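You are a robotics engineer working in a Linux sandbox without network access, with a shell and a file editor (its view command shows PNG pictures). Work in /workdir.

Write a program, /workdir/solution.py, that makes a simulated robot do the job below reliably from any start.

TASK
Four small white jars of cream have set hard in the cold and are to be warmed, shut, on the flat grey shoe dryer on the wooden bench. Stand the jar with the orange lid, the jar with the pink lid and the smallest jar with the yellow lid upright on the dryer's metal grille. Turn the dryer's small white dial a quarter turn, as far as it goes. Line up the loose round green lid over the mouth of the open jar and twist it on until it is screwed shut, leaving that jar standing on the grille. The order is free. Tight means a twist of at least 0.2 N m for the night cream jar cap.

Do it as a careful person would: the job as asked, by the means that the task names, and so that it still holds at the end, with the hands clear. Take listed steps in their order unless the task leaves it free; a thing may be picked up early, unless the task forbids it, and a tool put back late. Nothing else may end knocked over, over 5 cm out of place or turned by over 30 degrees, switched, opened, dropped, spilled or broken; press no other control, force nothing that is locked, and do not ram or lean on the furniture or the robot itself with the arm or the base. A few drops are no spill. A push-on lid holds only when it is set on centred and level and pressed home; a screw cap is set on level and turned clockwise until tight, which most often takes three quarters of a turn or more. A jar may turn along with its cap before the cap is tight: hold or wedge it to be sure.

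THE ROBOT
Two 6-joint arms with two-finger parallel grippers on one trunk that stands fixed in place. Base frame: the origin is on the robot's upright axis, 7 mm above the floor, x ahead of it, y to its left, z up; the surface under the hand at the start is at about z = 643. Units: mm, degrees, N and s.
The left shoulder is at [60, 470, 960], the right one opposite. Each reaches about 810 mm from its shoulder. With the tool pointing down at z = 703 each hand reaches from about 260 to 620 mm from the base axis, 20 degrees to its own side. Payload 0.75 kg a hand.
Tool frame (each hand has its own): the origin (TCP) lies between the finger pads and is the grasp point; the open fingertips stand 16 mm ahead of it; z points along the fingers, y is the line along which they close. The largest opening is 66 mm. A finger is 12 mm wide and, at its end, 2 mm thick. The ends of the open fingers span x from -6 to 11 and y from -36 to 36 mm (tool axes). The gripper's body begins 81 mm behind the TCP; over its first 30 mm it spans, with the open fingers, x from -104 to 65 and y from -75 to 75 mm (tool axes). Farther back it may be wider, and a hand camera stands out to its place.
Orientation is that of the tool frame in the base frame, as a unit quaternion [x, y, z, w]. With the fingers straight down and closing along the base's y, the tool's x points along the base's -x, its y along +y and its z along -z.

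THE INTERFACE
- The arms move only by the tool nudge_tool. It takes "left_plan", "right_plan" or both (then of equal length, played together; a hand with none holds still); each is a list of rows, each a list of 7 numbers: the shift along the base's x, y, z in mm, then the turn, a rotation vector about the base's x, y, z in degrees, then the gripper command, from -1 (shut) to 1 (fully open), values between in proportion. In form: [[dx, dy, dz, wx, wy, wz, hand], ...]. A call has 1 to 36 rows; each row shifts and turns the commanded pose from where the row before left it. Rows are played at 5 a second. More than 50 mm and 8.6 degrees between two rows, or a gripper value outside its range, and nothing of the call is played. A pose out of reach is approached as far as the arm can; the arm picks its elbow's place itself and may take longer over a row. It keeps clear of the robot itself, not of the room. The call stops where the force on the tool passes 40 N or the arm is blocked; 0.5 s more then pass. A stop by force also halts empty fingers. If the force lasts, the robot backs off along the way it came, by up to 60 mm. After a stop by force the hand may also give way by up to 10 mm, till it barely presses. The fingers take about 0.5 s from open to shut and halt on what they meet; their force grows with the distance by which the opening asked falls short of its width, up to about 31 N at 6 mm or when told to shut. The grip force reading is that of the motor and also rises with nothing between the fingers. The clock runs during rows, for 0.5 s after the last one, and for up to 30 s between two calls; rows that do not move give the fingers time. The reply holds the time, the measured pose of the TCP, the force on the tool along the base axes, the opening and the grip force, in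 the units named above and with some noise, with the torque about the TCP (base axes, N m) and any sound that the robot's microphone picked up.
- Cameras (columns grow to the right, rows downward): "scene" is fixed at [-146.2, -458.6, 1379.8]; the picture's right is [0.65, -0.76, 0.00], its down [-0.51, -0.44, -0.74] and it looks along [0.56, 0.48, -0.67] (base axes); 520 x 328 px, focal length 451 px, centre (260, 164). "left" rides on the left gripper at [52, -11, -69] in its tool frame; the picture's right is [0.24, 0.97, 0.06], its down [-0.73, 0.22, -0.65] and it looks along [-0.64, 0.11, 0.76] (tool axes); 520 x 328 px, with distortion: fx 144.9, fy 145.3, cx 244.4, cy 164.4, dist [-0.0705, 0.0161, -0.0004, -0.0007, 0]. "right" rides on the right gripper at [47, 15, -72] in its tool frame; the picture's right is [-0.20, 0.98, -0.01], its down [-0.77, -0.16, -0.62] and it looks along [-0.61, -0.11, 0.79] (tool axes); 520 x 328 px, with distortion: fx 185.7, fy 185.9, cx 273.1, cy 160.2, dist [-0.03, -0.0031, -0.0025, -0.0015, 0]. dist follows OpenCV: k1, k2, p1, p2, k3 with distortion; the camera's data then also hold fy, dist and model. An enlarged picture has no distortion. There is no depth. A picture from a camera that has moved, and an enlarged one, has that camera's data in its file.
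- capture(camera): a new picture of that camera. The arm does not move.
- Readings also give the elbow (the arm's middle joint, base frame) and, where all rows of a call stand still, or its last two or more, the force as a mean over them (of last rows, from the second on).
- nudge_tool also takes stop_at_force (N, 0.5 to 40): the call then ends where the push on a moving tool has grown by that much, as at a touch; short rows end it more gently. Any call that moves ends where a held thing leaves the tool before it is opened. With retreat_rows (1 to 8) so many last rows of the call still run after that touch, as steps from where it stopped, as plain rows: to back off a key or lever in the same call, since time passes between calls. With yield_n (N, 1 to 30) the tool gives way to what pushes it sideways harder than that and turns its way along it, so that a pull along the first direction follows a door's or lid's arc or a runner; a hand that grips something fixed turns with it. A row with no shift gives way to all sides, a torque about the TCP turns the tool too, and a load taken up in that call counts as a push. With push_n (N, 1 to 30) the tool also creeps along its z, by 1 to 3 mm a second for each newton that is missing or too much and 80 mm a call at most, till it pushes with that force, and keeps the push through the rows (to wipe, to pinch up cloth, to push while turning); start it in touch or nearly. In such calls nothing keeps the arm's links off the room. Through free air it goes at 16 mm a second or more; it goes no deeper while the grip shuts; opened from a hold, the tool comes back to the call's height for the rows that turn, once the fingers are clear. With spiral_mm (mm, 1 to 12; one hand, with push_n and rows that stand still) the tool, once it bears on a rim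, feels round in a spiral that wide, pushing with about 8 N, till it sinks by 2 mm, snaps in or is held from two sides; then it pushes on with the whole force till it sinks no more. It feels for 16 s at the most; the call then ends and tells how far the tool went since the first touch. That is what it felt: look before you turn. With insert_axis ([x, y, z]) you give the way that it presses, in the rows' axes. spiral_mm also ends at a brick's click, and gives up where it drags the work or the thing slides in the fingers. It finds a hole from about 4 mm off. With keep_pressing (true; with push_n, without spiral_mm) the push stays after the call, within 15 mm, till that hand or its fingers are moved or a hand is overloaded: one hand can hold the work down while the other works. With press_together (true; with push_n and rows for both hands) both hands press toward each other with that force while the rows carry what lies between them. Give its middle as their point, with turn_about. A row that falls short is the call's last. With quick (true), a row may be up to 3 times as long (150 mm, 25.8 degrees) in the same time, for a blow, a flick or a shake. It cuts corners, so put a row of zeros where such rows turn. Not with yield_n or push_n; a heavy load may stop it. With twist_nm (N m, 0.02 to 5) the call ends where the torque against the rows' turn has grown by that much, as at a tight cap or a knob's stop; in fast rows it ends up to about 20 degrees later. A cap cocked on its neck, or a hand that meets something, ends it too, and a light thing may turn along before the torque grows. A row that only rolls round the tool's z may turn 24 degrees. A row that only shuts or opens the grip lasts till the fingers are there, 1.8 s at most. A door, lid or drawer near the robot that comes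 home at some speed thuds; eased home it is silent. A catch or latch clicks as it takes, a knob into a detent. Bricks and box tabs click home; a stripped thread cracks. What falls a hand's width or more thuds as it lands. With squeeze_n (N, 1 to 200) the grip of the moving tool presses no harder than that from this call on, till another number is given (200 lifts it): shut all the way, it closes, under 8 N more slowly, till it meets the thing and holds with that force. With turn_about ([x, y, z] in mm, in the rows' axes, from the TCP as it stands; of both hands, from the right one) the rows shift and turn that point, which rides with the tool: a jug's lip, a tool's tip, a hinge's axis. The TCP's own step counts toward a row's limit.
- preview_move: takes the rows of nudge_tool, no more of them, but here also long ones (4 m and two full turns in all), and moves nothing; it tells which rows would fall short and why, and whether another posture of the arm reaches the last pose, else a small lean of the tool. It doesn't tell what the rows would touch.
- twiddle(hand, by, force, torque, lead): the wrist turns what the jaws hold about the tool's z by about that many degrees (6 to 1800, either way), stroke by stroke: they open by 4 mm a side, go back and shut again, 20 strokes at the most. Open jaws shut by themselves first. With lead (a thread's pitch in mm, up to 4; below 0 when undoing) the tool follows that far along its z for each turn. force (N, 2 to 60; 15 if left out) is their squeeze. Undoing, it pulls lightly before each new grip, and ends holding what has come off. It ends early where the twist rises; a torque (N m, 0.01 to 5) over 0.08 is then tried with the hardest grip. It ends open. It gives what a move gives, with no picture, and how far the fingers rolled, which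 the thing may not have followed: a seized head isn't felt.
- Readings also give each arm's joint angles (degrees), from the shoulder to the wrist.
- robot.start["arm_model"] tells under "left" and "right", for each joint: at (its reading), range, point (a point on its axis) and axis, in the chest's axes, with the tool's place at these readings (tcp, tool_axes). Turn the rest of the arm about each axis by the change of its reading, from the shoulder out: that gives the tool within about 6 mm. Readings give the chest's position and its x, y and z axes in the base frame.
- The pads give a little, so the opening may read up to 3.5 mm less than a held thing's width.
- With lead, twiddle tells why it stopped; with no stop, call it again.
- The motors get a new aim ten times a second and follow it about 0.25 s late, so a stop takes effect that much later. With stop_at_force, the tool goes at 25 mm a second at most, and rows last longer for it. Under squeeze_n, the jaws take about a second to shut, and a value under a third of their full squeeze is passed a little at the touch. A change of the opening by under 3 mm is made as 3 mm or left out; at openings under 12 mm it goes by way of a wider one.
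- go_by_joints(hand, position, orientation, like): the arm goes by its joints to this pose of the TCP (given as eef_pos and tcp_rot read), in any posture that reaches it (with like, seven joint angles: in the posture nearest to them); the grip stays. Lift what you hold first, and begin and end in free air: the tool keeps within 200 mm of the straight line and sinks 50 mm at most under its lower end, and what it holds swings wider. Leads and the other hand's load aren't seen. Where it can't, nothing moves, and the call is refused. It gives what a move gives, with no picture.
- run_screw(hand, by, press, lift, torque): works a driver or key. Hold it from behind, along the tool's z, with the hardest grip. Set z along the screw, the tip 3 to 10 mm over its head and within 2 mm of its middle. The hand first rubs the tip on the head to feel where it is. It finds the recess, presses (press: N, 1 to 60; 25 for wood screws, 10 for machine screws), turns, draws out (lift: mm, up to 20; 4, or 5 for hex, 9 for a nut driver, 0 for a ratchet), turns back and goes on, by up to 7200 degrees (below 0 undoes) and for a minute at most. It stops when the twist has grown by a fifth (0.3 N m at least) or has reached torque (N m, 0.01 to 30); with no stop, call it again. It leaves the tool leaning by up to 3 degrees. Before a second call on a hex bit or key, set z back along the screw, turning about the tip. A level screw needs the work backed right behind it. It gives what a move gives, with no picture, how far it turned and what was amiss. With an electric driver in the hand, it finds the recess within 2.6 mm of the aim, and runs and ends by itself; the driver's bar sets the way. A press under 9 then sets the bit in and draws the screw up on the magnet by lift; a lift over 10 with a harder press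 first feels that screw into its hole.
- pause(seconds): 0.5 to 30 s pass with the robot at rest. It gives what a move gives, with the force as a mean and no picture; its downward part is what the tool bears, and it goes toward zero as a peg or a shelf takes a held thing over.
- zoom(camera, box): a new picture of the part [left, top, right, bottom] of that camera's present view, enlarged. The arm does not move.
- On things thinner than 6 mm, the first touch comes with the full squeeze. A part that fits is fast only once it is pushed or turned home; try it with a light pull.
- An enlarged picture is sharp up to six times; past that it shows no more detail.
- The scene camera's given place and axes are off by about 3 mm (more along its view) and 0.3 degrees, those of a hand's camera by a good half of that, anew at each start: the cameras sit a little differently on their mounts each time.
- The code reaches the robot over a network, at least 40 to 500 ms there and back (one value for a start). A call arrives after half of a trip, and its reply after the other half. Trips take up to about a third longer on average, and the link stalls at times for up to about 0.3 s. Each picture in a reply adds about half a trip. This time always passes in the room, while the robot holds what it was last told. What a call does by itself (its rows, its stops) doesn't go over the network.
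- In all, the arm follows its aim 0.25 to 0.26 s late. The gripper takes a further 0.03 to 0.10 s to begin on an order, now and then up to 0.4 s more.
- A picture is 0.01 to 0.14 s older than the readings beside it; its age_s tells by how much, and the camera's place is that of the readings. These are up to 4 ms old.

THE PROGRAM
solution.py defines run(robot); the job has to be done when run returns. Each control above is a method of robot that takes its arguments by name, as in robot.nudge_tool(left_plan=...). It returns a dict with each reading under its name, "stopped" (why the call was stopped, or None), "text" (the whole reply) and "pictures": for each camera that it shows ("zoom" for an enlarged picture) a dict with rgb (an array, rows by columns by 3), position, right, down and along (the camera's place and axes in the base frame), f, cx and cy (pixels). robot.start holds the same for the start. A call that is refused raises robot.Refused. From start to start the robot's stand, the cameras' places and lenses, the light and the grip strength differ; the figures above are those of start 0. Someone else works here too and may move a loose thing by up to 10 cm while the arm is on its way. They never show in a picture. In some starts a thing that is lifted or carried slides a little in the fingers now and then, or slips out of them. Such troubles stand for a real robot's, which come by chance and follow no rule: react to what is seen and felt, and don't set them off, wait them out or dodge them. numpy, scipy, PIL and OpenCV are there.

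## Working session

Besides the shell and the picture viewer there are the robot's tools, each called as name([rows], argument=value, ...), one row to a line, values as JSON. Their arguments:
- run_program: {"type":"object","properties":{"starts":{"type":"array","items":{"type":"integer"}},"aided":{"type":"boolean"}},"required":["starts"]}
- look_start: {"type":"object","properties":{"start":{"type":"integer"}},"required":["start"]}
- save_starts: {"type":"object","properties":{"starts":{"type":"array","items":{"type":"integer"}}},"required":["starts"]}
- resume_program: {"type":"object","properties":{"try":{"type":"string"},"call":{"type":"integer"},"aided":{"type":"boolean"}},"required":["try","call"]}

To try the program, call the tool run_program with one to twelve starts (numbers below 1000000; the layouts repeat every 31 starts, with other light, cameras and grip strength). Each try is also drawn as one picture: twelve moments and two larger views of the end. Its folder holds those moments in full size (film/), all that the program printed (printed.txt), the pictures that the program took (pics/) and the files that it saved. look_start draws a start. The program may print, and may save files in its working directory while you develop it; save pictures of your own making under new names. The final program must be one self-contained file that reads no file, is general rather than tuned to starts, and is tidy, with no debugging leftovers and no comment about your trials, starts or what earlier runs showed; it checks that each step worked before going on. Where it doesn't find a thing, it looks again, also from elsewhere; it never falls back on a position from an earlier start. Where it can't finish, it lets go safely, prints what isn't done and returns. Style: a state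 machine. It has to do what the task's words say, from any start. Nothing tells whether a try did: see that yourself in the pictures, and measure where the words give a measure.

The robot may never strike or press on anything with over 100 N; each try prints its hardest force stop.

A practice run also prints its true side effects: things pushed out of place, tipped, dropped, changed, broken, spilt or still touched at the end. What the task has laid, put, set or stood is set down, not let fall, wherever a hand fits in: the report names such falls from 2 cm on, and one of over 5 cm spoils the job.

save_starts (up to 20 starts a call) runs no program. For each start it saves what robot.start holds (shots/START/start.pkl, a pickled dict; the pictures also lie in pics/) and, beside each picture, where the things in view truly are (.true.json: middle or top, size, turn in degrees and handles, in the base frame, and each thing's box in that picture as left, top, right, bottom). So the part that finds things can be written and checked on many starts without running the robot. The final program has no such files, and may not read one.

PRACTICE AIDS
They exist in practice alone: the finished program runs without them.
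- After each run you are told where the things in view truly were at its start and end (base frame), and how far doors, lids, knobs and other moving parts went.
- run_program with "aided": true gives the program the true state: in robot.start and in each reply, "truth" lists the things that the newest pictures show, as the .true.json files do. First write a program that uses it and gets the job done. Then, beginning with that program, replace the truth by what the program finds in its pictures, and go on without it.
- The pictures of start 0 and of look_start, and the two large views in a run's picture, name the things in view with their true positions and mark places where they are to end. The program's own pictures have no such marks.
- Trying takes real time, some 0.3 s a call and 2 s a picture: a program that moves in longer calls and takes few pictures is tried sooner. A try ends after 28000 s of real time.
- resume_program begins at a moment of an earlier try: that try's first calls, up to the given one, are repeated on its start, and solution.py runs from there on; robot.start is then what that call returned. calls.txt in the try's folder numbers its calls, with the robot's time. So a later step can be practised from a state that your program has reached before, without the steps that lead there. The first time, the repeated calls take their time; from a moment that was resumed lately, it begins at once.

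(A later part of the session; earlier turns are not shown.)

```bash
cd /workdir && wc -l src/*.py && cat src/a_vision.py
```

```text
  506 src/a_vision.py
  313 src/b_arm.py
  635 src/c_job.py
   95 src/x_dev.py
 1549 total
"""Warm four jars of cream on a shoe dryer.

The program screws the green lid on the open jar, stands the other three jars on the grille and
turns the dial. The slats of the grille tell both hands where they truly are; the things are found
by their colours and outlines. Lengths are in mm and angles in degrees. The dryer's frame has its
origin on the middle of the grille, u (x) along the slats toward the console and v (y) to the back.
"""
import itertools
import math
from collections import Counter, namedtuple
from enum import Enum, auto

import cv2
import numpy as np
from scipy.optimize import least_squares
from scipy.spatial.transform import Rotation

UP = np.array([0.0, 0.0, 1.0])
DOWN = np.diag([-1.0, 1.0, -1.0])

# The dryer and what surrounds it, in the dryer's frame.
GRILLE_HEIGHT = 700.0
SLAT_PITCH = 20.0
SLAT_V = np.arange(15) * SLAT_PITCH - 136.5
SLAT_HALF_WIDTH = 4.5
SLAT_HALF_LENGTH = 130.0
BENCH = -50.0
DIAL_TOP = np.array([185.0, -110.0, 58.0])
DIAL_RADIUS = 16.0
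FIXTURES = [
    ((-150, -160, BENCH), (220, 160, 0)),  # housing
    ((150, -160, BENCH), (220, 160, 40)),  # console
    ((-900, -900, -900), (900, 900, BENCH)),  # bench
    ((425, -900, BENCH), (900, 900, 160)),  # the bench's far end, where other things stand
    ((215, 185, BENCH), (330, 900, 200)),  # plug and cord
    ((-900, 240, BENCH), (900, 900, 900)),  # wall
]

# The things. A colour is a chroma against the grille's grey, with its spread along and across its hue.
Thing = namedtuple("Thing", "name radius height colour spread")
PINK = Thing("the jar with the pink lid", 28.95, 52.8, (0.43, 0.36), (0.17, 0.08))
ORANGE = Thing("the jar with the orange lid", 24.95, 54.8, (0.56, 0.86), (0.27, 0.11))
YELLOW = Thing("the jar with the yellow lid", 18.95, 32.8, (0.2, 0.8), (0.22, 0.08))
LID = Thing("the green lid", 27.95, 12.5, (-0.49, -0.21), (0.2, 0.12))
OPEN_JAR = Thing("the open jar", 27.0, 54.0, (0.02, 0.01), (0.08, 0.08))
SHUT_JAR = LID._replace(name="the jar with the green lid", height=58.3)

# The robot: its platform in the base frame, its hand in the tool's frame, and its soft joints.
PLATFORM = (-300, -605, 775), (185, 605, 840)
FULL_OPENING = 66.0
FINGERTIP = np.array([3.4, 0.0, 16.0])
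FINGER_EDGES = (-2, -21, -28, -20), (9, 23, 29, 20), (33, 38, 40, 40), (35.5, 55, 61, 61)
HAND_BOXES = [
    ((-20, -76, -99), (24, 76, -79)),  # rail
    ((24, -24, -93), (62, 24, -71)),  # camera
    ((-114, -23, -140), (-38, 23, -97)),  # bracket
    ((-42, -42, -200), (42, 42, -120)),  # wrist
]
JOINT_PLAY = np.array([0.06, 0.92, 0.22, 0.04, 0.06, 0.08])
JOINT_GIVE = np.array([0.0, 0.22, 0.25, 0.0, 0.0, 0.0])


# ------------------------------------------------------------------------------ geometry


def unit(v):
    return v / np.linalg.norm(v)


def rot(vector):
    """Rotation matrix of a rotation vector in degrees."""
    return Rotation.from_rotvec(np.asarray(vector, float), degrees=True).as_matrix()


def rotvec(matrix):
    return Rotation.from_matrix(matrix).as_rotvec(degrees=True)


def wrap(degrees):
    return (degrees + 180.0) % 360.0 - 180.0


def heading(v):
    return math.degrees(math.atan2(v[1], v[0]))


def swing(a, b):
    """The rotation vector that takes direction a to direction b."""
    axis = np.cross(a, b)
    size = np.linalg.norm(axis)
    return axis / max(size, 1e-9) * math.degrees(math.atan2(size, a @ b))


def circle(axis, count):
    """Unit vectors evenly spaced round an axis."""
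    first = unit(np.cross(axis, [1.0, 0.3, 0.1]))
    angles = np.arange(count) * 2 * np.pi / count
    return np.outer(np.cos(angles), first) + np.outer(np.sin(angles), np.cross(axis, first))


def cube(middle, half):
    return middle + half * np.stack(np.meshgrid(*[[-1.0, 0.0, 1.0]] * 3), -1).reshape(-1, 3)


class Pose:
    """A rigid transform: a place p and axes R."""

    def __init__(self, p, R):
        self.p = np.array(p, float)
        self.R = np.array(R, float)

    def __matmul__(self, other):
        return Pose(self.apply(other.p), self.R @ other.R)

    def inv(self):
        return Pose(-self.R.T @ self.p, self.R.T)

    def apply(self, points):
        return np.asarray(points, float) @ self.R.T + self.p

    def local(self, points):
        return (np.asarray(points, float) - self.p) @ self.R

    def moved(self, shift=(0, 0, 0), turn=(0, 0, 0), about=None):
        """This pose turned about a point (its own origin by default), then shifted."""
        about = self.p if about is None else np.asarray(about, float)
        Q = rot(turn)
        return Pose(about + Q @ (self.p - about) + shift, Q @ self.R)


def pick(image, px):
    """Values of image at pixel coordinates; NaN outside the picture."""
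    flat = np.nan_to_num(px - 0.5, nan=-10.0).clip(-10, 1e4).reshape(-1, 2).astype(np.float32)
    grid = np.pad(flat, ((0, -len(flat) % 256), (0, 0))).reshape(-1, 256, 2)
    out = cv2.remap(image, grid, None, cv2.INTER_LINEAR, borderValue=(np.nan,) * 4)
    return out.reshape(grid.size // 2, -1)[:len(flat)].reshape(px.shape[:-1] + image.shape[2:])


class View:
    """A picture with its lens and the camera's pose as it was read."""

    def __init__(self, picture):
        axes = np.column_stack([picture["right"], picture["down"], picture["along"]])
        self.pose = Pose(picture["position"], Rotation.from_matrix(axes).as_matrix())
        self.rgb = np.asarray(picture["rgb"])
        self.height, self.width = self.rgb.shape[:2]
        self.f = np.array([picture["f"], picture.get("fy", picture["f"])], float)
        self.centre = np.array([picture["cx"], picture["cy"]], float)
        self.dist = np.array(picture.get("dist", np.zeros(5)), float)
        self.log = np.log(self.rgb.astype(np.float32) + 6.0)

    def project(self, points, pose):
        """Pixel coordinates of points for a camera at pose; NaN where out of the lens's field."""
        q = pose.local(points)
        depth = np.where(q[..., 2] > 1.0, q[..., 2], np.nan)
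        x, y = q[..., 0] / depth, q[..., 1] / depth
        if self.dist.any():
            k1, k2, p1, p2, k3 = self.dist
            r2 = x * x + y * y
            r2 = np.where(r2 < 4.0, r2, np.nan)
            gain = 1 + r2 * (k1 + r2 * (k2 + r2 * k3))
            x, y = (x * gain + 2 * p1 * x * y + p2 * (r2 + 2 * x * x),
                    y * gain + p1 * (r2 + 2 * y * y) + 2 * p2 * x * y)
        return np.stack([x, y], -1) * self.f + self.centre

    def sample(self, image, points, pose):
        """Values of image at the points' projections; NaN outside the picture."""
        return pick(image, self.project(points, pose))

    def slat_image(self):
        """High where the surface is brighter and warmer, as the slats are against the housing."""
        warm = cv2.GaussianBlur(self.log[..., 0] - self.log[..., 2], (0, 0), 0.7)
        return self.log.mean(2) + 2.0 * warm


def plane_grid(us, vs, z=0.0):
    u, v = np.meshgrid(us, vs)
    return np.stack([u, v, np.full_like(u, z)], -1)


def stripes(flat, step):
    """The stripes of a flattened picture, with shading and strong edges evened out."""
    seen = np.isfinite(flat).astype(np.float32)
    flat = np.nan_to_num(flat)
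    sigma = 0.4 * SLAT_PITCH / step

    def mean(image):
        return cv2.GaussianBlur(image * seen, (0, 0), sigma) / (cv2.GaussianBlur(seen, (0, 0), sigma) + 1e-3)

    band = flat - mean(flat)
    return band / np.sqrt(mean(band * band) + 0.05 ** 2) * seen


def stripe_peak(band, step, max_turn, max_scale):
    """Strength, direction (degrees off the rows' normal) and relative period of the stripes."""
    size = 512
    spectrum = np.abs(np.fft.rfft2(band.T, (size, size)))
    fu = np.fft.fftfreq(size, step)[:, None]
    fv = np.fft.rfftfreq(size, step)[None, :]
    period = 1.0 / (np.hypot(fu, fv) * SLAT_PITCH + 1e-9)
    turn = np.degrees(np.arctan2(-fu, fv))
    spectrum[(np.abs(turn) > max_turn) | (np.abs(period - 1) > max_scale)] = 0
    i = np.unravel_index(spectrum.argmax(), spectrum.shape)
    return spectrum[i], turn[i], period[i]


def coarse_grille(view, pose, pivot, max_tilt):
    """Camera pose in the dryer's frame to within a few mm, from a guess that is degrees off."""
    image, step = view.slat_image(), 2.5
    span = np.arange(-170.0, 171.0, step)
    grid = plane_grid(span, span)

    def trial(tilt):
        band = stripes(view.sample(image, grid, pose.moved(turn=[*tilt, 0], about=pivot)), step)
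        return stripe_peak(band, step, 12.0, 0.15)

    tilt = np.zeros(2)
    for reach, count in ((max_tilt, 7), (max_tilt / 4, 5), (max_tilt / 12, 3)) if max_tilt else ():
        offsets = np.linspace(-reach, reach, count)
        tilts = [tilt + (a, b) for a in offsets for b in offsets]
        tilt = max(tilts, key=lambda t: trial(t)[0])
    _, turn, period = trial(tilt)
    pose = pose.moved(turn=[*tilt, -turn], about=pivot)
    return pose.moved(shift=[0, 0, pose.p[2] * (1 / period - 1)])


def spot_dryer(view):
    """Rough pose of the grille, from the strongest patch of stripes at about its height."""
    step = 4.0
    xs, ys = np.arange(100.0, 1100.0, step), np.arange(-1100.0, 1100.0, step)
    grid = plane_grid(xs, ys, GRILLE_HEIGHT)
    band = stripes(view.sample(view.slat_image(), grid, view.pose), step)
    best = (0.0,)
    for yaw in np.arange(-180.0, 0.0, 3.0):
        across = rot([0, 0, yaw])[:, 1]
        phase = (grid @ across * 2 * np.pi / SLAT_PITCH).astype(np.float32)
        power = np.hypot(*(cv2.blur(band * wave(phase), (50, 50)) for wave in (np.cos, np.sin)))
        i = np.unravel_index(power.argmax(), power.shape)
        if power[i] > best[0]:
            best = power[i], grid[i], yaw + (0.0 if grid[i] @ across > 0 else 180.0)
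    return Pose(best[1], rot([0, 0, best[2]])) if best[0] > 0.1 else None


def place_slats(view, pose, reach):
    """The camera's pose shifted along the grille so that all the stripes fall on slats."""
    step = 2.0
    us, vs = np.arange(-130.0, 131.0, step), np.arange(-146.0, 154.0, step)
    wide = [np.arange(t[0] - reach, t[-1] + reach + 1, step) for t in (us, vs)]
    flat = view.sample(view.slat_image(), plane_grid(*wide), pose)
    band, seen = stripes(flat, step), np.isfinite(flat).astype(np.float32)
    wave = np.tile(np.cos(2 * np.pi * (vs - SLAT_V[0]) / SLAT_PITCH)[:, None], len(us)).astype(np.float32)
    match, cover = (cv2.matchTemplate(a, b, cv2.TM_CCORR) for a, b in ((band, wave), (seen, wave * wave)))
    score = match - 0.5 * match.max() / cover.max() * cover
    shifts = plane_grid(*[np.arange(-reach, reach + 1, step)] * 2)
    score -= 0.01 * score.max() * np.linalg.norm(shifts, axis=-1) / SLAT_PITCH
    return pose.moved(-shifts[np.unravel_index(score.argmax(), score.shape)])


def best_match(profiles, template, step):
    """Offset from the middle, correlation and contrast of template's best match in each profile."""
    template = template - template.mean()
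    template /= np.linalg.norm(template)
    windows = np.lib.stride_tricks.sliding_window_view(profiles, len(template), -1)
    gain = windows @ template
    spread = windows.std(-1) * math.sqrt(len(template))
    match = np.nan_to_num(gain / (spread + 0.01), nan=-1.0)
    i = match.argmax(-1)[..., None].clip(1, match.shape[-1] - 2)
    a, b, c = (np.take_along_axis(match, i + k, -1)[..., 0] for k in (-1, 0, 1))
    is_peak = (b >= a) & (b >= c) & (a > -1) & (c > -1)
    fraction = (0.5 * (a - c) / np.minimum(a - 2 * b + c, -1e-9)).clip(-1, 1)
    offset = (i[..., 0] + fraction - (match.shape[-1] - 1) / 2) * step
    contrast = np.nan_to_num(np.take_along_axis(gain, i, -1)[..., 0]) / math.sqrt(len(template))
    return offset, np.where(is_peak, b, -1.0), contrast


def slat_marks(view, image, pose, reach, end_reach):
    """Points seen on the slats' middle lines and ends: (points, axis measured, true value)."""
    step = 0.5
    us = np.arange(-115.0, 116.0, 10.0)
    t = np.arange(-13 - reach, 13.01 + reach, step)
    u, v, du, dv = np.meshgrid(us, SLAT_V, np.linspace(-4, 4, 5), t, indexing="ij")
    profiles = view.sample(image, np.stack([u + du, v + dv, 0 * u], -1), pose).mean(2)
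    t = np.arange(-13, 13.01, step)
    offset, match, contrast = best_match(profiles, np.clip(SLAT_HALF_WIDTH - np.abs(t), -1, 1), step)
    good = (match > 0.8) & (contrast > 0.03)
    u, v = u[:, :, 0, 0][good], v[:, :, 0, 0][good]
    lines = np.column_stack([u, v + offset[good], 0 * u, np.ones_like(u), v])

    t = np.arange(-10 - end_reach, 10.01 + end_reach, step)
    across = np.array([-11, -9, -2.5, -1, 1, 2.5, 9, 11])
    side, v, dv, du = np.meshgrid([-1.0, 1.0], SLAT_V, across, t, indexing="ij")
    values = view.sample(image, np.stack([side * (SLAT_HALF_LENGTH + du), v + dv, 0 * v], -1), pose)
    profiles = np.einsum("ijkl,k->ijl", values, np.where(np.abs(across) < 5, 0.25, -0.25))
    offset, match, contrast = best_match(profiles, np.clip(-np.arange(-10, 10.01, step), -1, 1), step)
    outside = (side[:, :, 0] * 0 + t > offset[..., None] + 3) & (t < offset[..., None] + 10)
    rest = np.abs(np.nansum(profiles * outside, -1)) / np.maximum(outside.sum(-1), 1)
    good = (match > 0.8) & (contrast > 0.03) & (rest < 0.7 * contrast)
    side, v = side[:, :, 0, 0][good], v[:, :, 0, 0][good]
    ends = np.column_stack([side * (SLAT_HALF_LENGTH + offset[good]), v, 0 * v, 0 * v, side * SLAT_HALF_LENGTH])
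    return lines, ends


def fit_grille(view, pose, pivot, prior):
    """Refine the camera's pose in the dryer's frame on the slats. Returns pose and marks used."""
    image, guess, x = view.slat_image(), pose, np.zeros(6)
    for reach, end_reach, soft in ((6, 4, 1.0), (5, 20, 1.0), (3, 6, 0.5), (2, 2, 0.3)):
        lines, ends = slat_marks(view, image, pose, reach, end_reach)
        marks = np.vstack([lines, ends])
        if len(lines) < 25:
            return None
        rays = pose.local(marks[:, :3])
        axis, rows = marks[:, 3].astype(int), np.arange(len(marks))
        weight = np.clip(np.median(np.linalg.norm(rays, axis=1)) / np.linalg.norm(rays, axis=1), 0.3, 2.0)

        def misses(x):
            camera = guess.moved(x[:3], x[3:], pivot)
            d = rays @ camera.R.T
            hits = camera.p - d * (camera.p[2] / d[:, 2:])
            return (hits[rows, axis] - marks[:, 4]) * weight

        x = least_squares(lambda x: np.r_[misses(x), 0.3 * x / prior], x, loss="cauchy", f_scale=soft).x
        pose = guess.moved(x[:3], x[3:], pivot)
    close = np.abs(misses(x)) < 1.0
    return pose, close[:len(lines)].sum(), close[len(lines):].sum()


def miscount(view, pose):
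    """By how many slats the stripes in the picture lie beyond those of the model."""
    us = np.r_[np.arange(-120.0, 121.0, 4.0), -140.0, -138.0, -136.0, 136.0, 138.0, 140.0]
    vs = SLAT_V[0] + SLAT_PITCH * np.arange(-2.5, 17.0, 0.5)
    image = view.slat_image()
    flat = np.mean([view.sample(image, plane_grid(us, vs + dv), pose) for dv in (-2.0, 0.0, 2.0)], 0)
    rise = flat[1::2] - np.maximum(flat[:-1:2], flat[2::2])
    share = np.clip(rise / np.nanpercentile(rise[3:-3, :-6], 50).clip(0.03), 0, 1)
    inside = np.nan_to_num(share[:, :-6], nan=0.5).mean(1)
    beyond = np.nan_to_num(share[:, -6:]).mean(1)
    score = np.convolve(inside - beyond, np.ones(len(SLAT_V)), "valid") - 0.1 * np.abs(np.arange(-2, 3))
    return int(score.argmax()) - 2


def search_grille(view, pose, pivot, prior, max_tilt, reach):
    """Like fit_grille, from a guess that may be degrees and centimetres off. It may be out by a whole slat."""
    return fit_grille(view, place_slats(view, coarse_grille(view, pose, pivot, max_tilt), reach), pivot, prior)


def edge_offsets(image, px, normals, reach, least):
    """How far along each normal image falls most steeply; NaN where it falls by less than least."""
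    t = np.arange(-reach - 3.0, reach + 3.01, 0.5)
    along = normals[:, ::-1] * [1, -1]
    lines = px[:, None, None] + t[:, None] * normals[:, None, None] + np.array([-1.0, 0, 1.0])[:, None, None] * along[:, None, None]
    profiles = pick(image, lines).mean(1)
    kernel = np.array([1, 2, 3, 4, 4, 3, 0, -3, -4, -4, -3, -2, -1]) / 17.0
    fall = np.nan_to_num(np.lib.stride_tricks.sliding_window_view(profiles, len(kernel), -1) @ kernel)
    i = fall.argmax(1).clip(1, fall.shape[1] - 2)
    a, b, c = (fall[np.arange(len(i)), i + k] for k in (-1, 0, 1))
    offset = (i + (0.5 * (a - c) / np.minimum(a - 2 * b + c, -1e-9)).clip(-1, 1)) * 0.5 - reach
    return np.where((b > least) & (b >= a) & (b >= c), offset, np.nan)


def fit_outline(image, outline, x, spread, reaches, least):
    """Fit the parameters x of outline(x) -> (pixels, outward normals) to where image falls off.

    Returns them, and for each point of the outline how many pixels its edge lies off (NaN: none seen).
    """
    guess = x = np.array(x, float)
    for reach in reaches:
        px, normals = outline(x)
        offsets = edge_offsets(image, px, normals, reach, least)
        seen = np.isfinite(offsets)
        if seen.sum() < 10:
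            return x, np.full(len(px), np.nan)
        edges = px + normals * offsets[:, None]

        def misses(x):
            return np.nan_to_num(((edges - outline(x)[0]) * normals).sum(1)[seen], nan=50.0)

        x = least_squares(lambda x: np.r_[misses(x), (x - guess) / spread], x,
                          loss="cauchy", f_scale=max(0.5, reach / 6), max_nfev=15).x
    return x, ((edges - outline(x)[0]) * normals).sum(1)


def edge_pixels(view, camera, points, tangents, inner):
    """Pixels of points on an outline, and its normals there, pointing away from the inner points."""
    px = view.project(points, camera)
    normals = (view.project(points + 0.2 * tangents, camera) - px)[:, ::-1] * [1, -1]
    normals /= np.linalg.norm(normals, axis=1, keepdims=True) + 1e-12
    return px, normals * np.sign(((px - view.project(inner, camera)) * normals).sum(1))[:, None]


def fit_shape(view, camera, image, shape, shifts, spread, least):
    """Fit shape(x) -> (points, tangents, inner points) to where image falls off outward.

    The first three parameters shift the shape; the fit starts from the best of the given shifts.
    Returns the parameters and, for each point of the outline, whether an edge was found on it.
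    """
    x = np.zeros(len(spread))
    points, tangents, inner = shape(x)
    mm = view.f[0] / max(camera.local(points)[:, 2].mean(), 30.0)
    smooth = cv2.GaussianBlur(image, (0, 0), max(0.7 * mm, 0.5))
    normals = edge_pixels(view, camera, points, tangents, inner)[1] * max(1.2 * mm, 1.0)
    px = view.project(points + shifts[:, None], camera)
    falls = pick(smooth, px - normals) - pick(smooth, px + normals)
    x[:3] = shifts[np.nan_to_num(np.tanh(falls / (2 * least))).mean(1).argmax()]
    reaches = [math.ceil(max(reach * mm, 2.0)) for reach in (2.5, 1.4, 0.7, 0.3)]
    x, misses = fit_outline(image, lambda x: edge_pixels(view, camera, *shape(x)), x, np.array(spread), reaches, least)
    return x, np.abs(misses) < max(1.2, 0.3 * mm)


def lattice(*spans):
    """All combinations of the given values, one in each row."""
    return np.stack(np.meshgrid(*spans), -1).reshape(-1, len(spans)).astype(float)


def finger_outline(width):
    """Points on the edges of both fingertips in the tool's frame, their tangents and inner points."""
    points, tangents, inner = [], [], []
    for side in (-1.0, 1.0):
        y = side * width / 2
        for origin, way, first, last in (([3.4, y, 16], [1, 0, 0], -3.8, 3.8),
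                                         ([-1.57, y, 16], [-0.136, 0, -1], 2, 20),
                                         ([8.37, y + 2.25 * side, 16], [0.204, 0.424 * side, -1], 1, 12)):
            points += [np.add(origin, t * np.array(way)) for t in np.linspace(first, last, 12)]
            tangents += [way] * 12
            inner += [[3.4, y + 3 * side, 8]] * 12
    return np.array(points), np.array(tangents, float), np.array(inner)


def fit_mount(view, mount, width):
    """The camera's true pose on the hand, from where it sees the fingertips; None if unsure."""
    points, tangents, inner = finger_outline(width)
    span = np.arange(-8.0, 8.1)
    shift, found = fit_shape(view, mount, -view.log.mean(2), lambda x: (points + x, tangents, inner + x),
                             lattice(span, span, span[::2]), [10.0] * 3, 0.12)
    found = found.reshape(6, -1).mean(1)
    return mount.moved(-shift) if found.mean() > 0.7 and min(found[0], found[3]) > 0.4 else None


def round_outline(eye, top, axis, profile, count=72):
    """Outline, seen from eye, of a round thing whose profile is a list of (radius, depth below its top)."""
    outward = circle(axis, count)
    radius, depth = np.array(profile, float).T
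    widest = ((radius - (outward @ (eye - top))[:, None]) / ((eye - top) @ axis + depth)).argmax(1)
    middles = top - np.outer(depth[widest], axis)
    return middles + outward * radius[widest, None], np.cross(axis, outward), middles


def lid_profile(radius):
    return [(radius - 1.0, 0.0), (radius - 0.3, 0.3), (radius, 1.0), (radius, LID.height)]


def chroma(view):
    """Colour without brightness: red against green, and both against blue."""
    r, g, b = np.moveaxis(view.log, -1, 0)
    return cv2.GaussianBlur(np.stack([r - g, (r + g) / 2 - b], -1), (0, 0), 0.8)


def colour_cast(view, camera):
    """The chroma of the grille's grey, for a camera placed in the dryer's frame."""
    span = np.arange(-120.0, 121.0, 5.0)
    return np.nanmedian(view.sample(chroma(view), plane_grid(span, span), camera).reshape(-1, 2), 0)


def colour_match(colours, thing):
    """From 0 to 1: how well chromas fit the thing's."""
    along = unit(np.array(thing.colour))
    off = (colours - thing.colour) @ np.array([along, along[::-1] * [1, -1]]).T / thing.spread
    return np.nan_to_num(np.exp(-0.5 * (off ** 2).sum(-1)))


def spot_lid(view, camera, cast, thing, tops, doubt):
    """Of the places for the top of the thing's lid, the likeliest and its score, up to 1."""
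    colours = chroma(view) - cast.astype(np.float32)
    match = colour_match(view.sample(colours, tops[:, None], camera)[:, 0], thing)
    likely = np.argsort(doubt - match)[:3000]
    tops, doubt = tops[likely], np.broadcast_to(doubt, match.shape)[likely]
    around = circle(UP, 20)
    disc = np.vstack([around * 0.8, around[::2] * 0.45]) * thing.radius
    inside = view.sample(colours, tops[:, None] + disc, camera)
    own = np.median(np.nan_to_num(inside), 1)
    near_side = (camera.p - tops) @ around.T > 0
    rim = tops[:, None] + around * (thing.radius + 5) - (near_side * LID.height)[..., None] * UP

    def alike(values, unseen):
        distance = np.linalg.norm(values - own[:, None], axis=-1) / (0.06 + 0.14 * np.linalg.norm(own, axis=-1))[:, None]
        return np.nan_to_num(np.exp(-0.5 * distance ** 2), nan=unseen).mean(1)

    score = np.sqrt(colour_match(own, thing)) * (alike(inside, 0.0) - alike(view.sample(colours, rim, camera), 0.5))
    best = (score - doubt).argmax()
    return tops[best], score[best]


def fit_lid(view, camera, thing, top, axis, reach, tilt):
    """Top and axis of a lid that is within reach (mm) and tilt (degrees) of the guess; None if it isn't."""
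    colours = chroma(view)
    own = np.median(np.nan_to_num(view.sample(colours, top + 0.4 * thing.radius * circle(axis, 16), camera)), 0)
    image = -np.tanh(np.linalg.norm(colours - own, axis=-1) / np.clip(0.6 * np.linalg.norm(own), 0.3, 0.5))
    sideways = circle(axis, 4)[:2]
    sight = unit(top - camera.p)
    span = np.arange(-reach, reach + 0.1, 1.5)
    shifts = lattice(span, span, np.arange(-9.0, 9.1, 3.0)) @ np.vstack([circle(sight, 4)[:2], sight])

    def shape(x):
        return round_outline(camera.p, top + x[:3], rot(x[3:] @ sideways) @ axis, lid_profile(thing.radius))

    x, found = fit_shape(view, camera, image, shape, shifts, [10.0] * 3 + [tilt] * 2, 0.15)
    return (top + x[:3], rot(x[3:] @ sideways) @ axis, found.mean()) if found.mean() > 0.5 else None
```

```bash
cd /workdir && cat src/b_arm.py
```

```text
# ---------------------------------------------------------------------------------- arms


class Setback(Exception):
    """A step did not go as planned."""


class Chain:
    """Forward and inverse kinematics of one arm, in the base frame."""

    def __init__(self, model, chest):
        self.used = [i for i, axis in enumerate(model["axis"]) if np.linalg.norm(axis) > 0.5]
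        self.at = np.array(model["at"], float)[self.used]
        self.limits = np.array(model["range"], float)[self.used]
        self.points = chest.apply(np.array(model["point"])[self.used])
        self.axes = np.array([unit(chest.R @ model["axis"][i]) for i in self.used])
        axes = Rotation.from_matrix(np.array(model["tool_axes"]).T).as_matrix()
        self.tool = chest @ Pose(model["tcp"], axes)
        self.shoulder = self.points[1]
        self.wrist = self.tool.local(self.points[4])

    def links(self, q):
        """A point on each joint's axis, the axes, and the tool's pose."""
        R, p = np.eye(3), np.zeros(3)
        points, axes = np.empty((6, 3)), np.empty((6, 3))
        for i, turn in enumerate(rot(self.axes * (q - self.at)[:, None])):
            points[i], axes[i] = R @ self.points[i] + p, R @ self.axes[i]
            R = R @ turn
            p = points[i] - R @ self.points[i]
        return points, axes, Pose(p, R) @ self.tool

    def forward(self, q):
        """The tool's pose and the Jacobian (mm and degrees for each degree)."""
        points, axes, tool = self.links(q)
        return tool, np.vstack([np.radians(np.cross(axes, tool.p - points)).T, axes.T])

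    def inverse(self, target, q):
        """Joint angles near q that give the target, or None where there are none."""
        scale = np.array([1.0, 1.0, 1.0, 4.0, 4.0, 4.0])
        for _ in range(40):
            tool, J = self.forward(q)
            miss = np.r_[target.p - tool.p, rotvec(target.R @ tool.R.T)] * scale
            if np.abs(miss).max() < 0.02:
                return q
            J = J * scale[:, None]
            step = np.linalg.solve(J.T @ J + 0.01 * np.eye(6), J.T @ miss)
            q = q + step * min(1.0, 25.0 / np.abs(step).max())
        return None

    def margin(self, q):
        """How far the joints are from their limits, and the wrist from flipping."""
        return min(*(q - self.limits[:, 0]), *(self.limits[:, 1] - q), q[4] / 4 - 1.0, (80.0 - abs(q[3])) / 4)

    def posture(self, target):
        """The elbow-up joint angles for the target, if they are within their limits."""
        q = self.at.copy()
        q[0] += self.axes[0, 2] * wrap(heading(target.p - self.shoulder) - heading(self.tool.p - self.shoulder))
        tool = self.forward(q)[0]
        roll = rotvec((rot(swing(tool.R[:, 2], target.R[:, 2])) @ tool.R).T @ target.R)[2]
        q[5] += roll * (self.axes[5] @ self.tool.R[:, 2])
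        q = self.inverse(target, q)
        return wrap(q) if q is not None and self.margin(wrap(q)) > 0 else None


class Arm:
    """One arm: its readings, its true pose, and moves that allow for its soft joints."""

    def __init__(self, robot, name, readings):
        self.robot, self.name, self.readings = robot, name, readings
        chest = Pose(readings["chest position"], np.array(readings["chest axes"]).T)
        self.chain = Chain(readings["arm_model"][name], chest)
        read = self.read_pose()
        self.aim = read.moved(turn=swing(read.R[:, 2], -UP))
        self.lag, self.trim = np.zeros(6), np.zeros(6)
        self.opening = FULL_OPENING
        self.shift_error, self.turn_error = np.zeros(3), np.eye(3)
        self.lens = View(readings["pictures"][name])
        self.mount = read.inv() @ self.lens.pose
        self.cast = None

    def read(self, key):
        return np.array(self.readings[f"{self.name}_{key}"], float)

    def read_pose(self):
        return Pose(self.read("eef_pos"), Rotation.from_quat(self.read("tcp_rot")).as_matrix())

    def joints(self):
        measured = self.read("joint angles")[self.chain.used]
        fitted = self.chain.inverse(self.read_pose(), measured)
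        return measured if fitted is None else fitted

    def twist(self):
        """The torque with which the tool turns something clockwise."""
        return float(-self.read("moment") @ self.read_pose().R[:, 2])

    def pose(self):
        """Where the tool truly is, as far as the camera has told."""
        return self.as_true(self.read_pose())

    def camera(self):
        return self.pose() @ self.mount

    def as_true(self, read):
        return Pose(read.p + self.shift_error, self.turn_error @ read.R)

    def as_read(self, pose):
        return Pose(pose.p - self.shift_error, self.turn_error.T @ pose.R)

    def correct(self, pose):
        read = self.read_pose()
        self.shift_error, self.turn_error = pose.p - read.p, pose.R @ read.R.T

    def azimuth(self, point):
        return heading(point - self.chain.shoulder)

    def stretch(self, pose):
        """How far the wrist is from the shoulder at a true pose."""
        return np.linalg.norm(self.as_read(pose).apply(self.chain.wrist) - self.chain.shoulder)

    def posture(self, pose):
        return self.chain.posture(self.as_read(pose))

    def cramp(self, pose):
        """The cost of bringing the joints so near to their limits."""
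        q = self.posture(pose)
        return math.inf if q is None else max(6.0 - self.chain.margin(q), 0.0) ** 2

    def strain(self, pose):
        """The cost of reaching so far."""
        stretch = self.stretch(pose)
        return 0.4 * max(stretch - 545.0, 0.0) if stretch < 595.0 else math.inf

    def play(self, rows, **options):
        """Play rows of shift and turn with the present opening. Returns why they stopped, or None."""
        grip = 2 * self.opening / FULL_OPENING - 1
        for i in range(0, len(rows), 36):
            plan = [[float(x) for x in row] + [grip] for row in rows[i:i + 36]]
            reply = self.robot.nudge_tool(**{f"{self.name}_plan": plan}, **options)
            self.readings.update(reply)
            if reply["stopped"]:
                self.aim, self.lag = self.read_pose(), np.zeros(6)
                return reply["stopped"]
            for row in plan:
                self.aim = self.aim.moved(row[:3], row[3:6])
        return None

    def set_opening(self, opening, **options):
        """Move the fingers; returns the opening that they come to."""
        self.opening = opening
        self.play([np.zeros(6)] * 6, **options)
        return float(self.read("width"))

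    def aim_through(self, start, postures, step, **options):
        """Move the aim from one set of joint angles through the others."""
        rows, command = [], self.chain.forward(start)[0]
        for q in postures:
            pose = self.chain.forward(q)[0]
            row = np.r_[pose.p - command.p, rotvec(pose.R @ command.R.T)]
            parts = int(max(np.linalg.norm(row[:3]) / step, np.linalg.norm(row[3:]) / 8.5)) + 1
            rows += [row / parts] * parts
            command = pose
        return self.play(rows, **options)

    def follow(self, postures, **options):
        """Pass through postures in free air, taking up the joints' play wherever they reverse."""
        anchor, aims = self.joints(), []
        start = self.chain.inverse(self.aim, anchor)
        start = anchor + self.lag if start is None else start
        sag = start - anchor - self.lag
        for q in postures:
            moving = np.abs(q - anchor) > 0.08
            self.lag = np.where(moving, np.sign(q - anchor) * JOINT_PLAY, self.lag)
            anchor = np.where(moving, q, anchor)
            aims.append(q + sag + self.lag)
        return self.aim_through(start, aims, 49.0, **options)

    def line(self, poses):
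        """The postures for a row of true poses, each near the one before."""
        postures = [self.joints()]
        for pose in poses:
            postures.append(self.chain.inverse(self.as_read(pose), postures[-1]))
            if postures[-1] is None:
                raise Setback("a pose is out of reach")
        return postures[1:]

    def glide(self, target, step=25.0, turn_step=8.0):
        """Go along a straight line to a true pose."""
        start = self.pose()
        shift, turn = target.p - start.p, rotvec(target.R @ start.R.T)
        count = int(max(np.linalg.norm(shift) / step, np.linalg.norm(turn) / turn_step)) + 1
        stopped = self.follow(self.line([start.moved(shift * k / count, turn * k / count) for k in range(1, count + 1)]))
        if stopped:
            raise Setback(stopped)

    def arc(self, first, last, step=30.0):
        """Postures between two others, and the tool's true poses at them."""
        a, b = self.chain.forward(first)[0], self.chain.forward(last)[0]
        count = int(max(np.linalg.norm(a.p - b.p) / step, np.abs(last - first).max() / 7.0)) + 1
        postures = np.linspace(first, last, count + 1)
        return postures, [self.as_true(self.chain.forward(q)[0]) for q in postures]

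    def sweep(self, goal):
        """Go by the joints to a posture, in legs short enough for the sag not to add up."""
        postures, poses = self.arc(self.joints(), goal)
        legs = int(np.linalg.norm(poses[-1].p - poses[0].p) / 150.0) + 1
        for leg in np.array_split(postures[1:], legs):
            stopped = self.follow(leg)
            if stopped:
                raise Setback(stopped)

    def settle(self, target, within=1.0, tries=7):
        """Take up what is left of the way to a true pose."""
        for _ in range(tries):
            now = self.pose()
            miss = now.p - target.p
            if max(np.linalg.norm(miss[:2]), abs(miss[2]), np.linalg.norm(rotvec(now.R @ target.R.T))) < within:
                break
            self.glide(target, step=6.0)
        if np.linalg.norm(self.pose().p - target.p) > within + 4.0:
            raise Setback("the hand does not get to its place")

    def lower(self, first, most):
        """Go straight down, by first and then in short steps, until something bears the hand."""
        start = self.pose()
        for depth in np.arange(first, most, 4.0):
            self.glide(start.moved(-UP * depth), step=3.0)
            if self.pose().p[2] > start.p[2] - depth + 3.0:
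                break

    def bear(self, force, turn=0.0, hold=None):
        """Bring the push nearer to so many newtons straight down, and roll the hand clockwise by turn.

        The joints that do not push are steered toward the posture hold.
        """
        q = self.joints()
        start = self.chain.inverse(self.aim, q)
        if start is None:
            raise Setback("the push is out of reach")
        lack = (UP * force - self.read("force")) * [0.12, 0.12, 0.7]
        change = -JOINT_GIVE * (lack @ np.degrees(self.chain.forward(q)[1][:3])) / 1000
        if hold is not None:
            trim = 0.8 * self.trim + 0.35 * (hold - q) * (JOINT_GIVE == 0)
            change, self.trim = change + trim - self.trim, trim
        else:
            self.trim = np.zeros(6)
        change[5] = turn * (self.chain.axes[5] @ self.chain.tool.R[:, 2])
        self.lag = np.zeros(6)
        stopped = self.aim_through(start, np.linspace(start, start + change, 6)[1:], 5.0)
        if stopped:
            raise Setback(stopped)

    def capture(self):
        return View(self.robot.capture(camera=self.name)["pictures"][self.name])

    def zoom(self, points):
        return zoom_on(self.robot, self.name, self.lens.project(points, self.camera()), self.lens)


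def zoom_on(robot, name, px, lens):
    """An enlarged view of the part of a camera's picture round these pixels; None if they are out of it."""
    px = px[np.isfinite(px).all(1)]
    if len(px) == 0:
        return None
    size = [lens.width, lens.height]
    low, high = np.clip(px.min(0) - 4, 0, size).astype(int), np.clip(px.max(0) + 4, 0, size).astype(int)
    if (high - low).min() < 16:
        return None
    return View(robot.zoom(camera=name, box=[int(x) for x in (*low, *high)])["pictures"]["zoom"])


# ----------------------------------------------------------------------------- clearance


def box_points(low, high, step=14.0):
    """Points all over the faces of a box."""
    spans = [np.linspace(a, b, int((b - a) / step) + 2) for a, b in zip(low, high)]
    points = np.stack(np.meshgrid(*spans), -1).reshape(-1, 3)
    return points[((points == low) | (points == high)).any(1)]


def hand_points():
    """Points on the open hand, in the tool's frame."""
    z = np.arange(FINGERTIP[2], -75.0, -7.0)
    edges = [np.interp(-z, [-16, 30, 47, 75], values) for values in FINGER_EDGES]
    fingers = [np.column_stack([x, side * y, z]) for x in edges[:2] for y in edges[2:] for side in (-1, 1)]
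    return np.vstack(fingers + [box_points(low, high, 20.0) for low, high in HAND_BOXES])


def can_points(top, axis, radius, height):
    """Points round the side of a round thing."""
    rim = radius * circle(axis, 12)
    return np.vstack([top - axis * depth + rim for depth in np.linspace(0, height, 4)])


def box_gap(points, low, high):
    outside = np.maximum(low - points, points - np.array(high))
    return np.linalg.norm(outside.clip(0), axis=-1) + outside.max(-1).clip(None, 0)


def can_gap(points, top, radius):
    outside = np.stack([np.linalg.norm((points - top)[..., :2], axis=-1) - radius, points[..., 2] - top[2]], -1)
    return np.linalg.norm(outside.clip(0), axis=-1) + outside.max(-1).clip(None, 0)


def clearances(poses, shape, dryer, cans):
    """For each pose of the hand, the least gap between its shape and the room."""
    points = np.array([pose.apply(shape) for pose in poses], np.float32)
    local = dryer.local(points).astype(np.float32)
    gaps = [box_gap(points, *PLATFORM)] + [box_gap(local, *box) for box in FIXTURES]
    gaps += [can_gap(points, top, radius) for top, radius in cans]
    return np.min([gap.min(1) for gap in gaps], 0)
```

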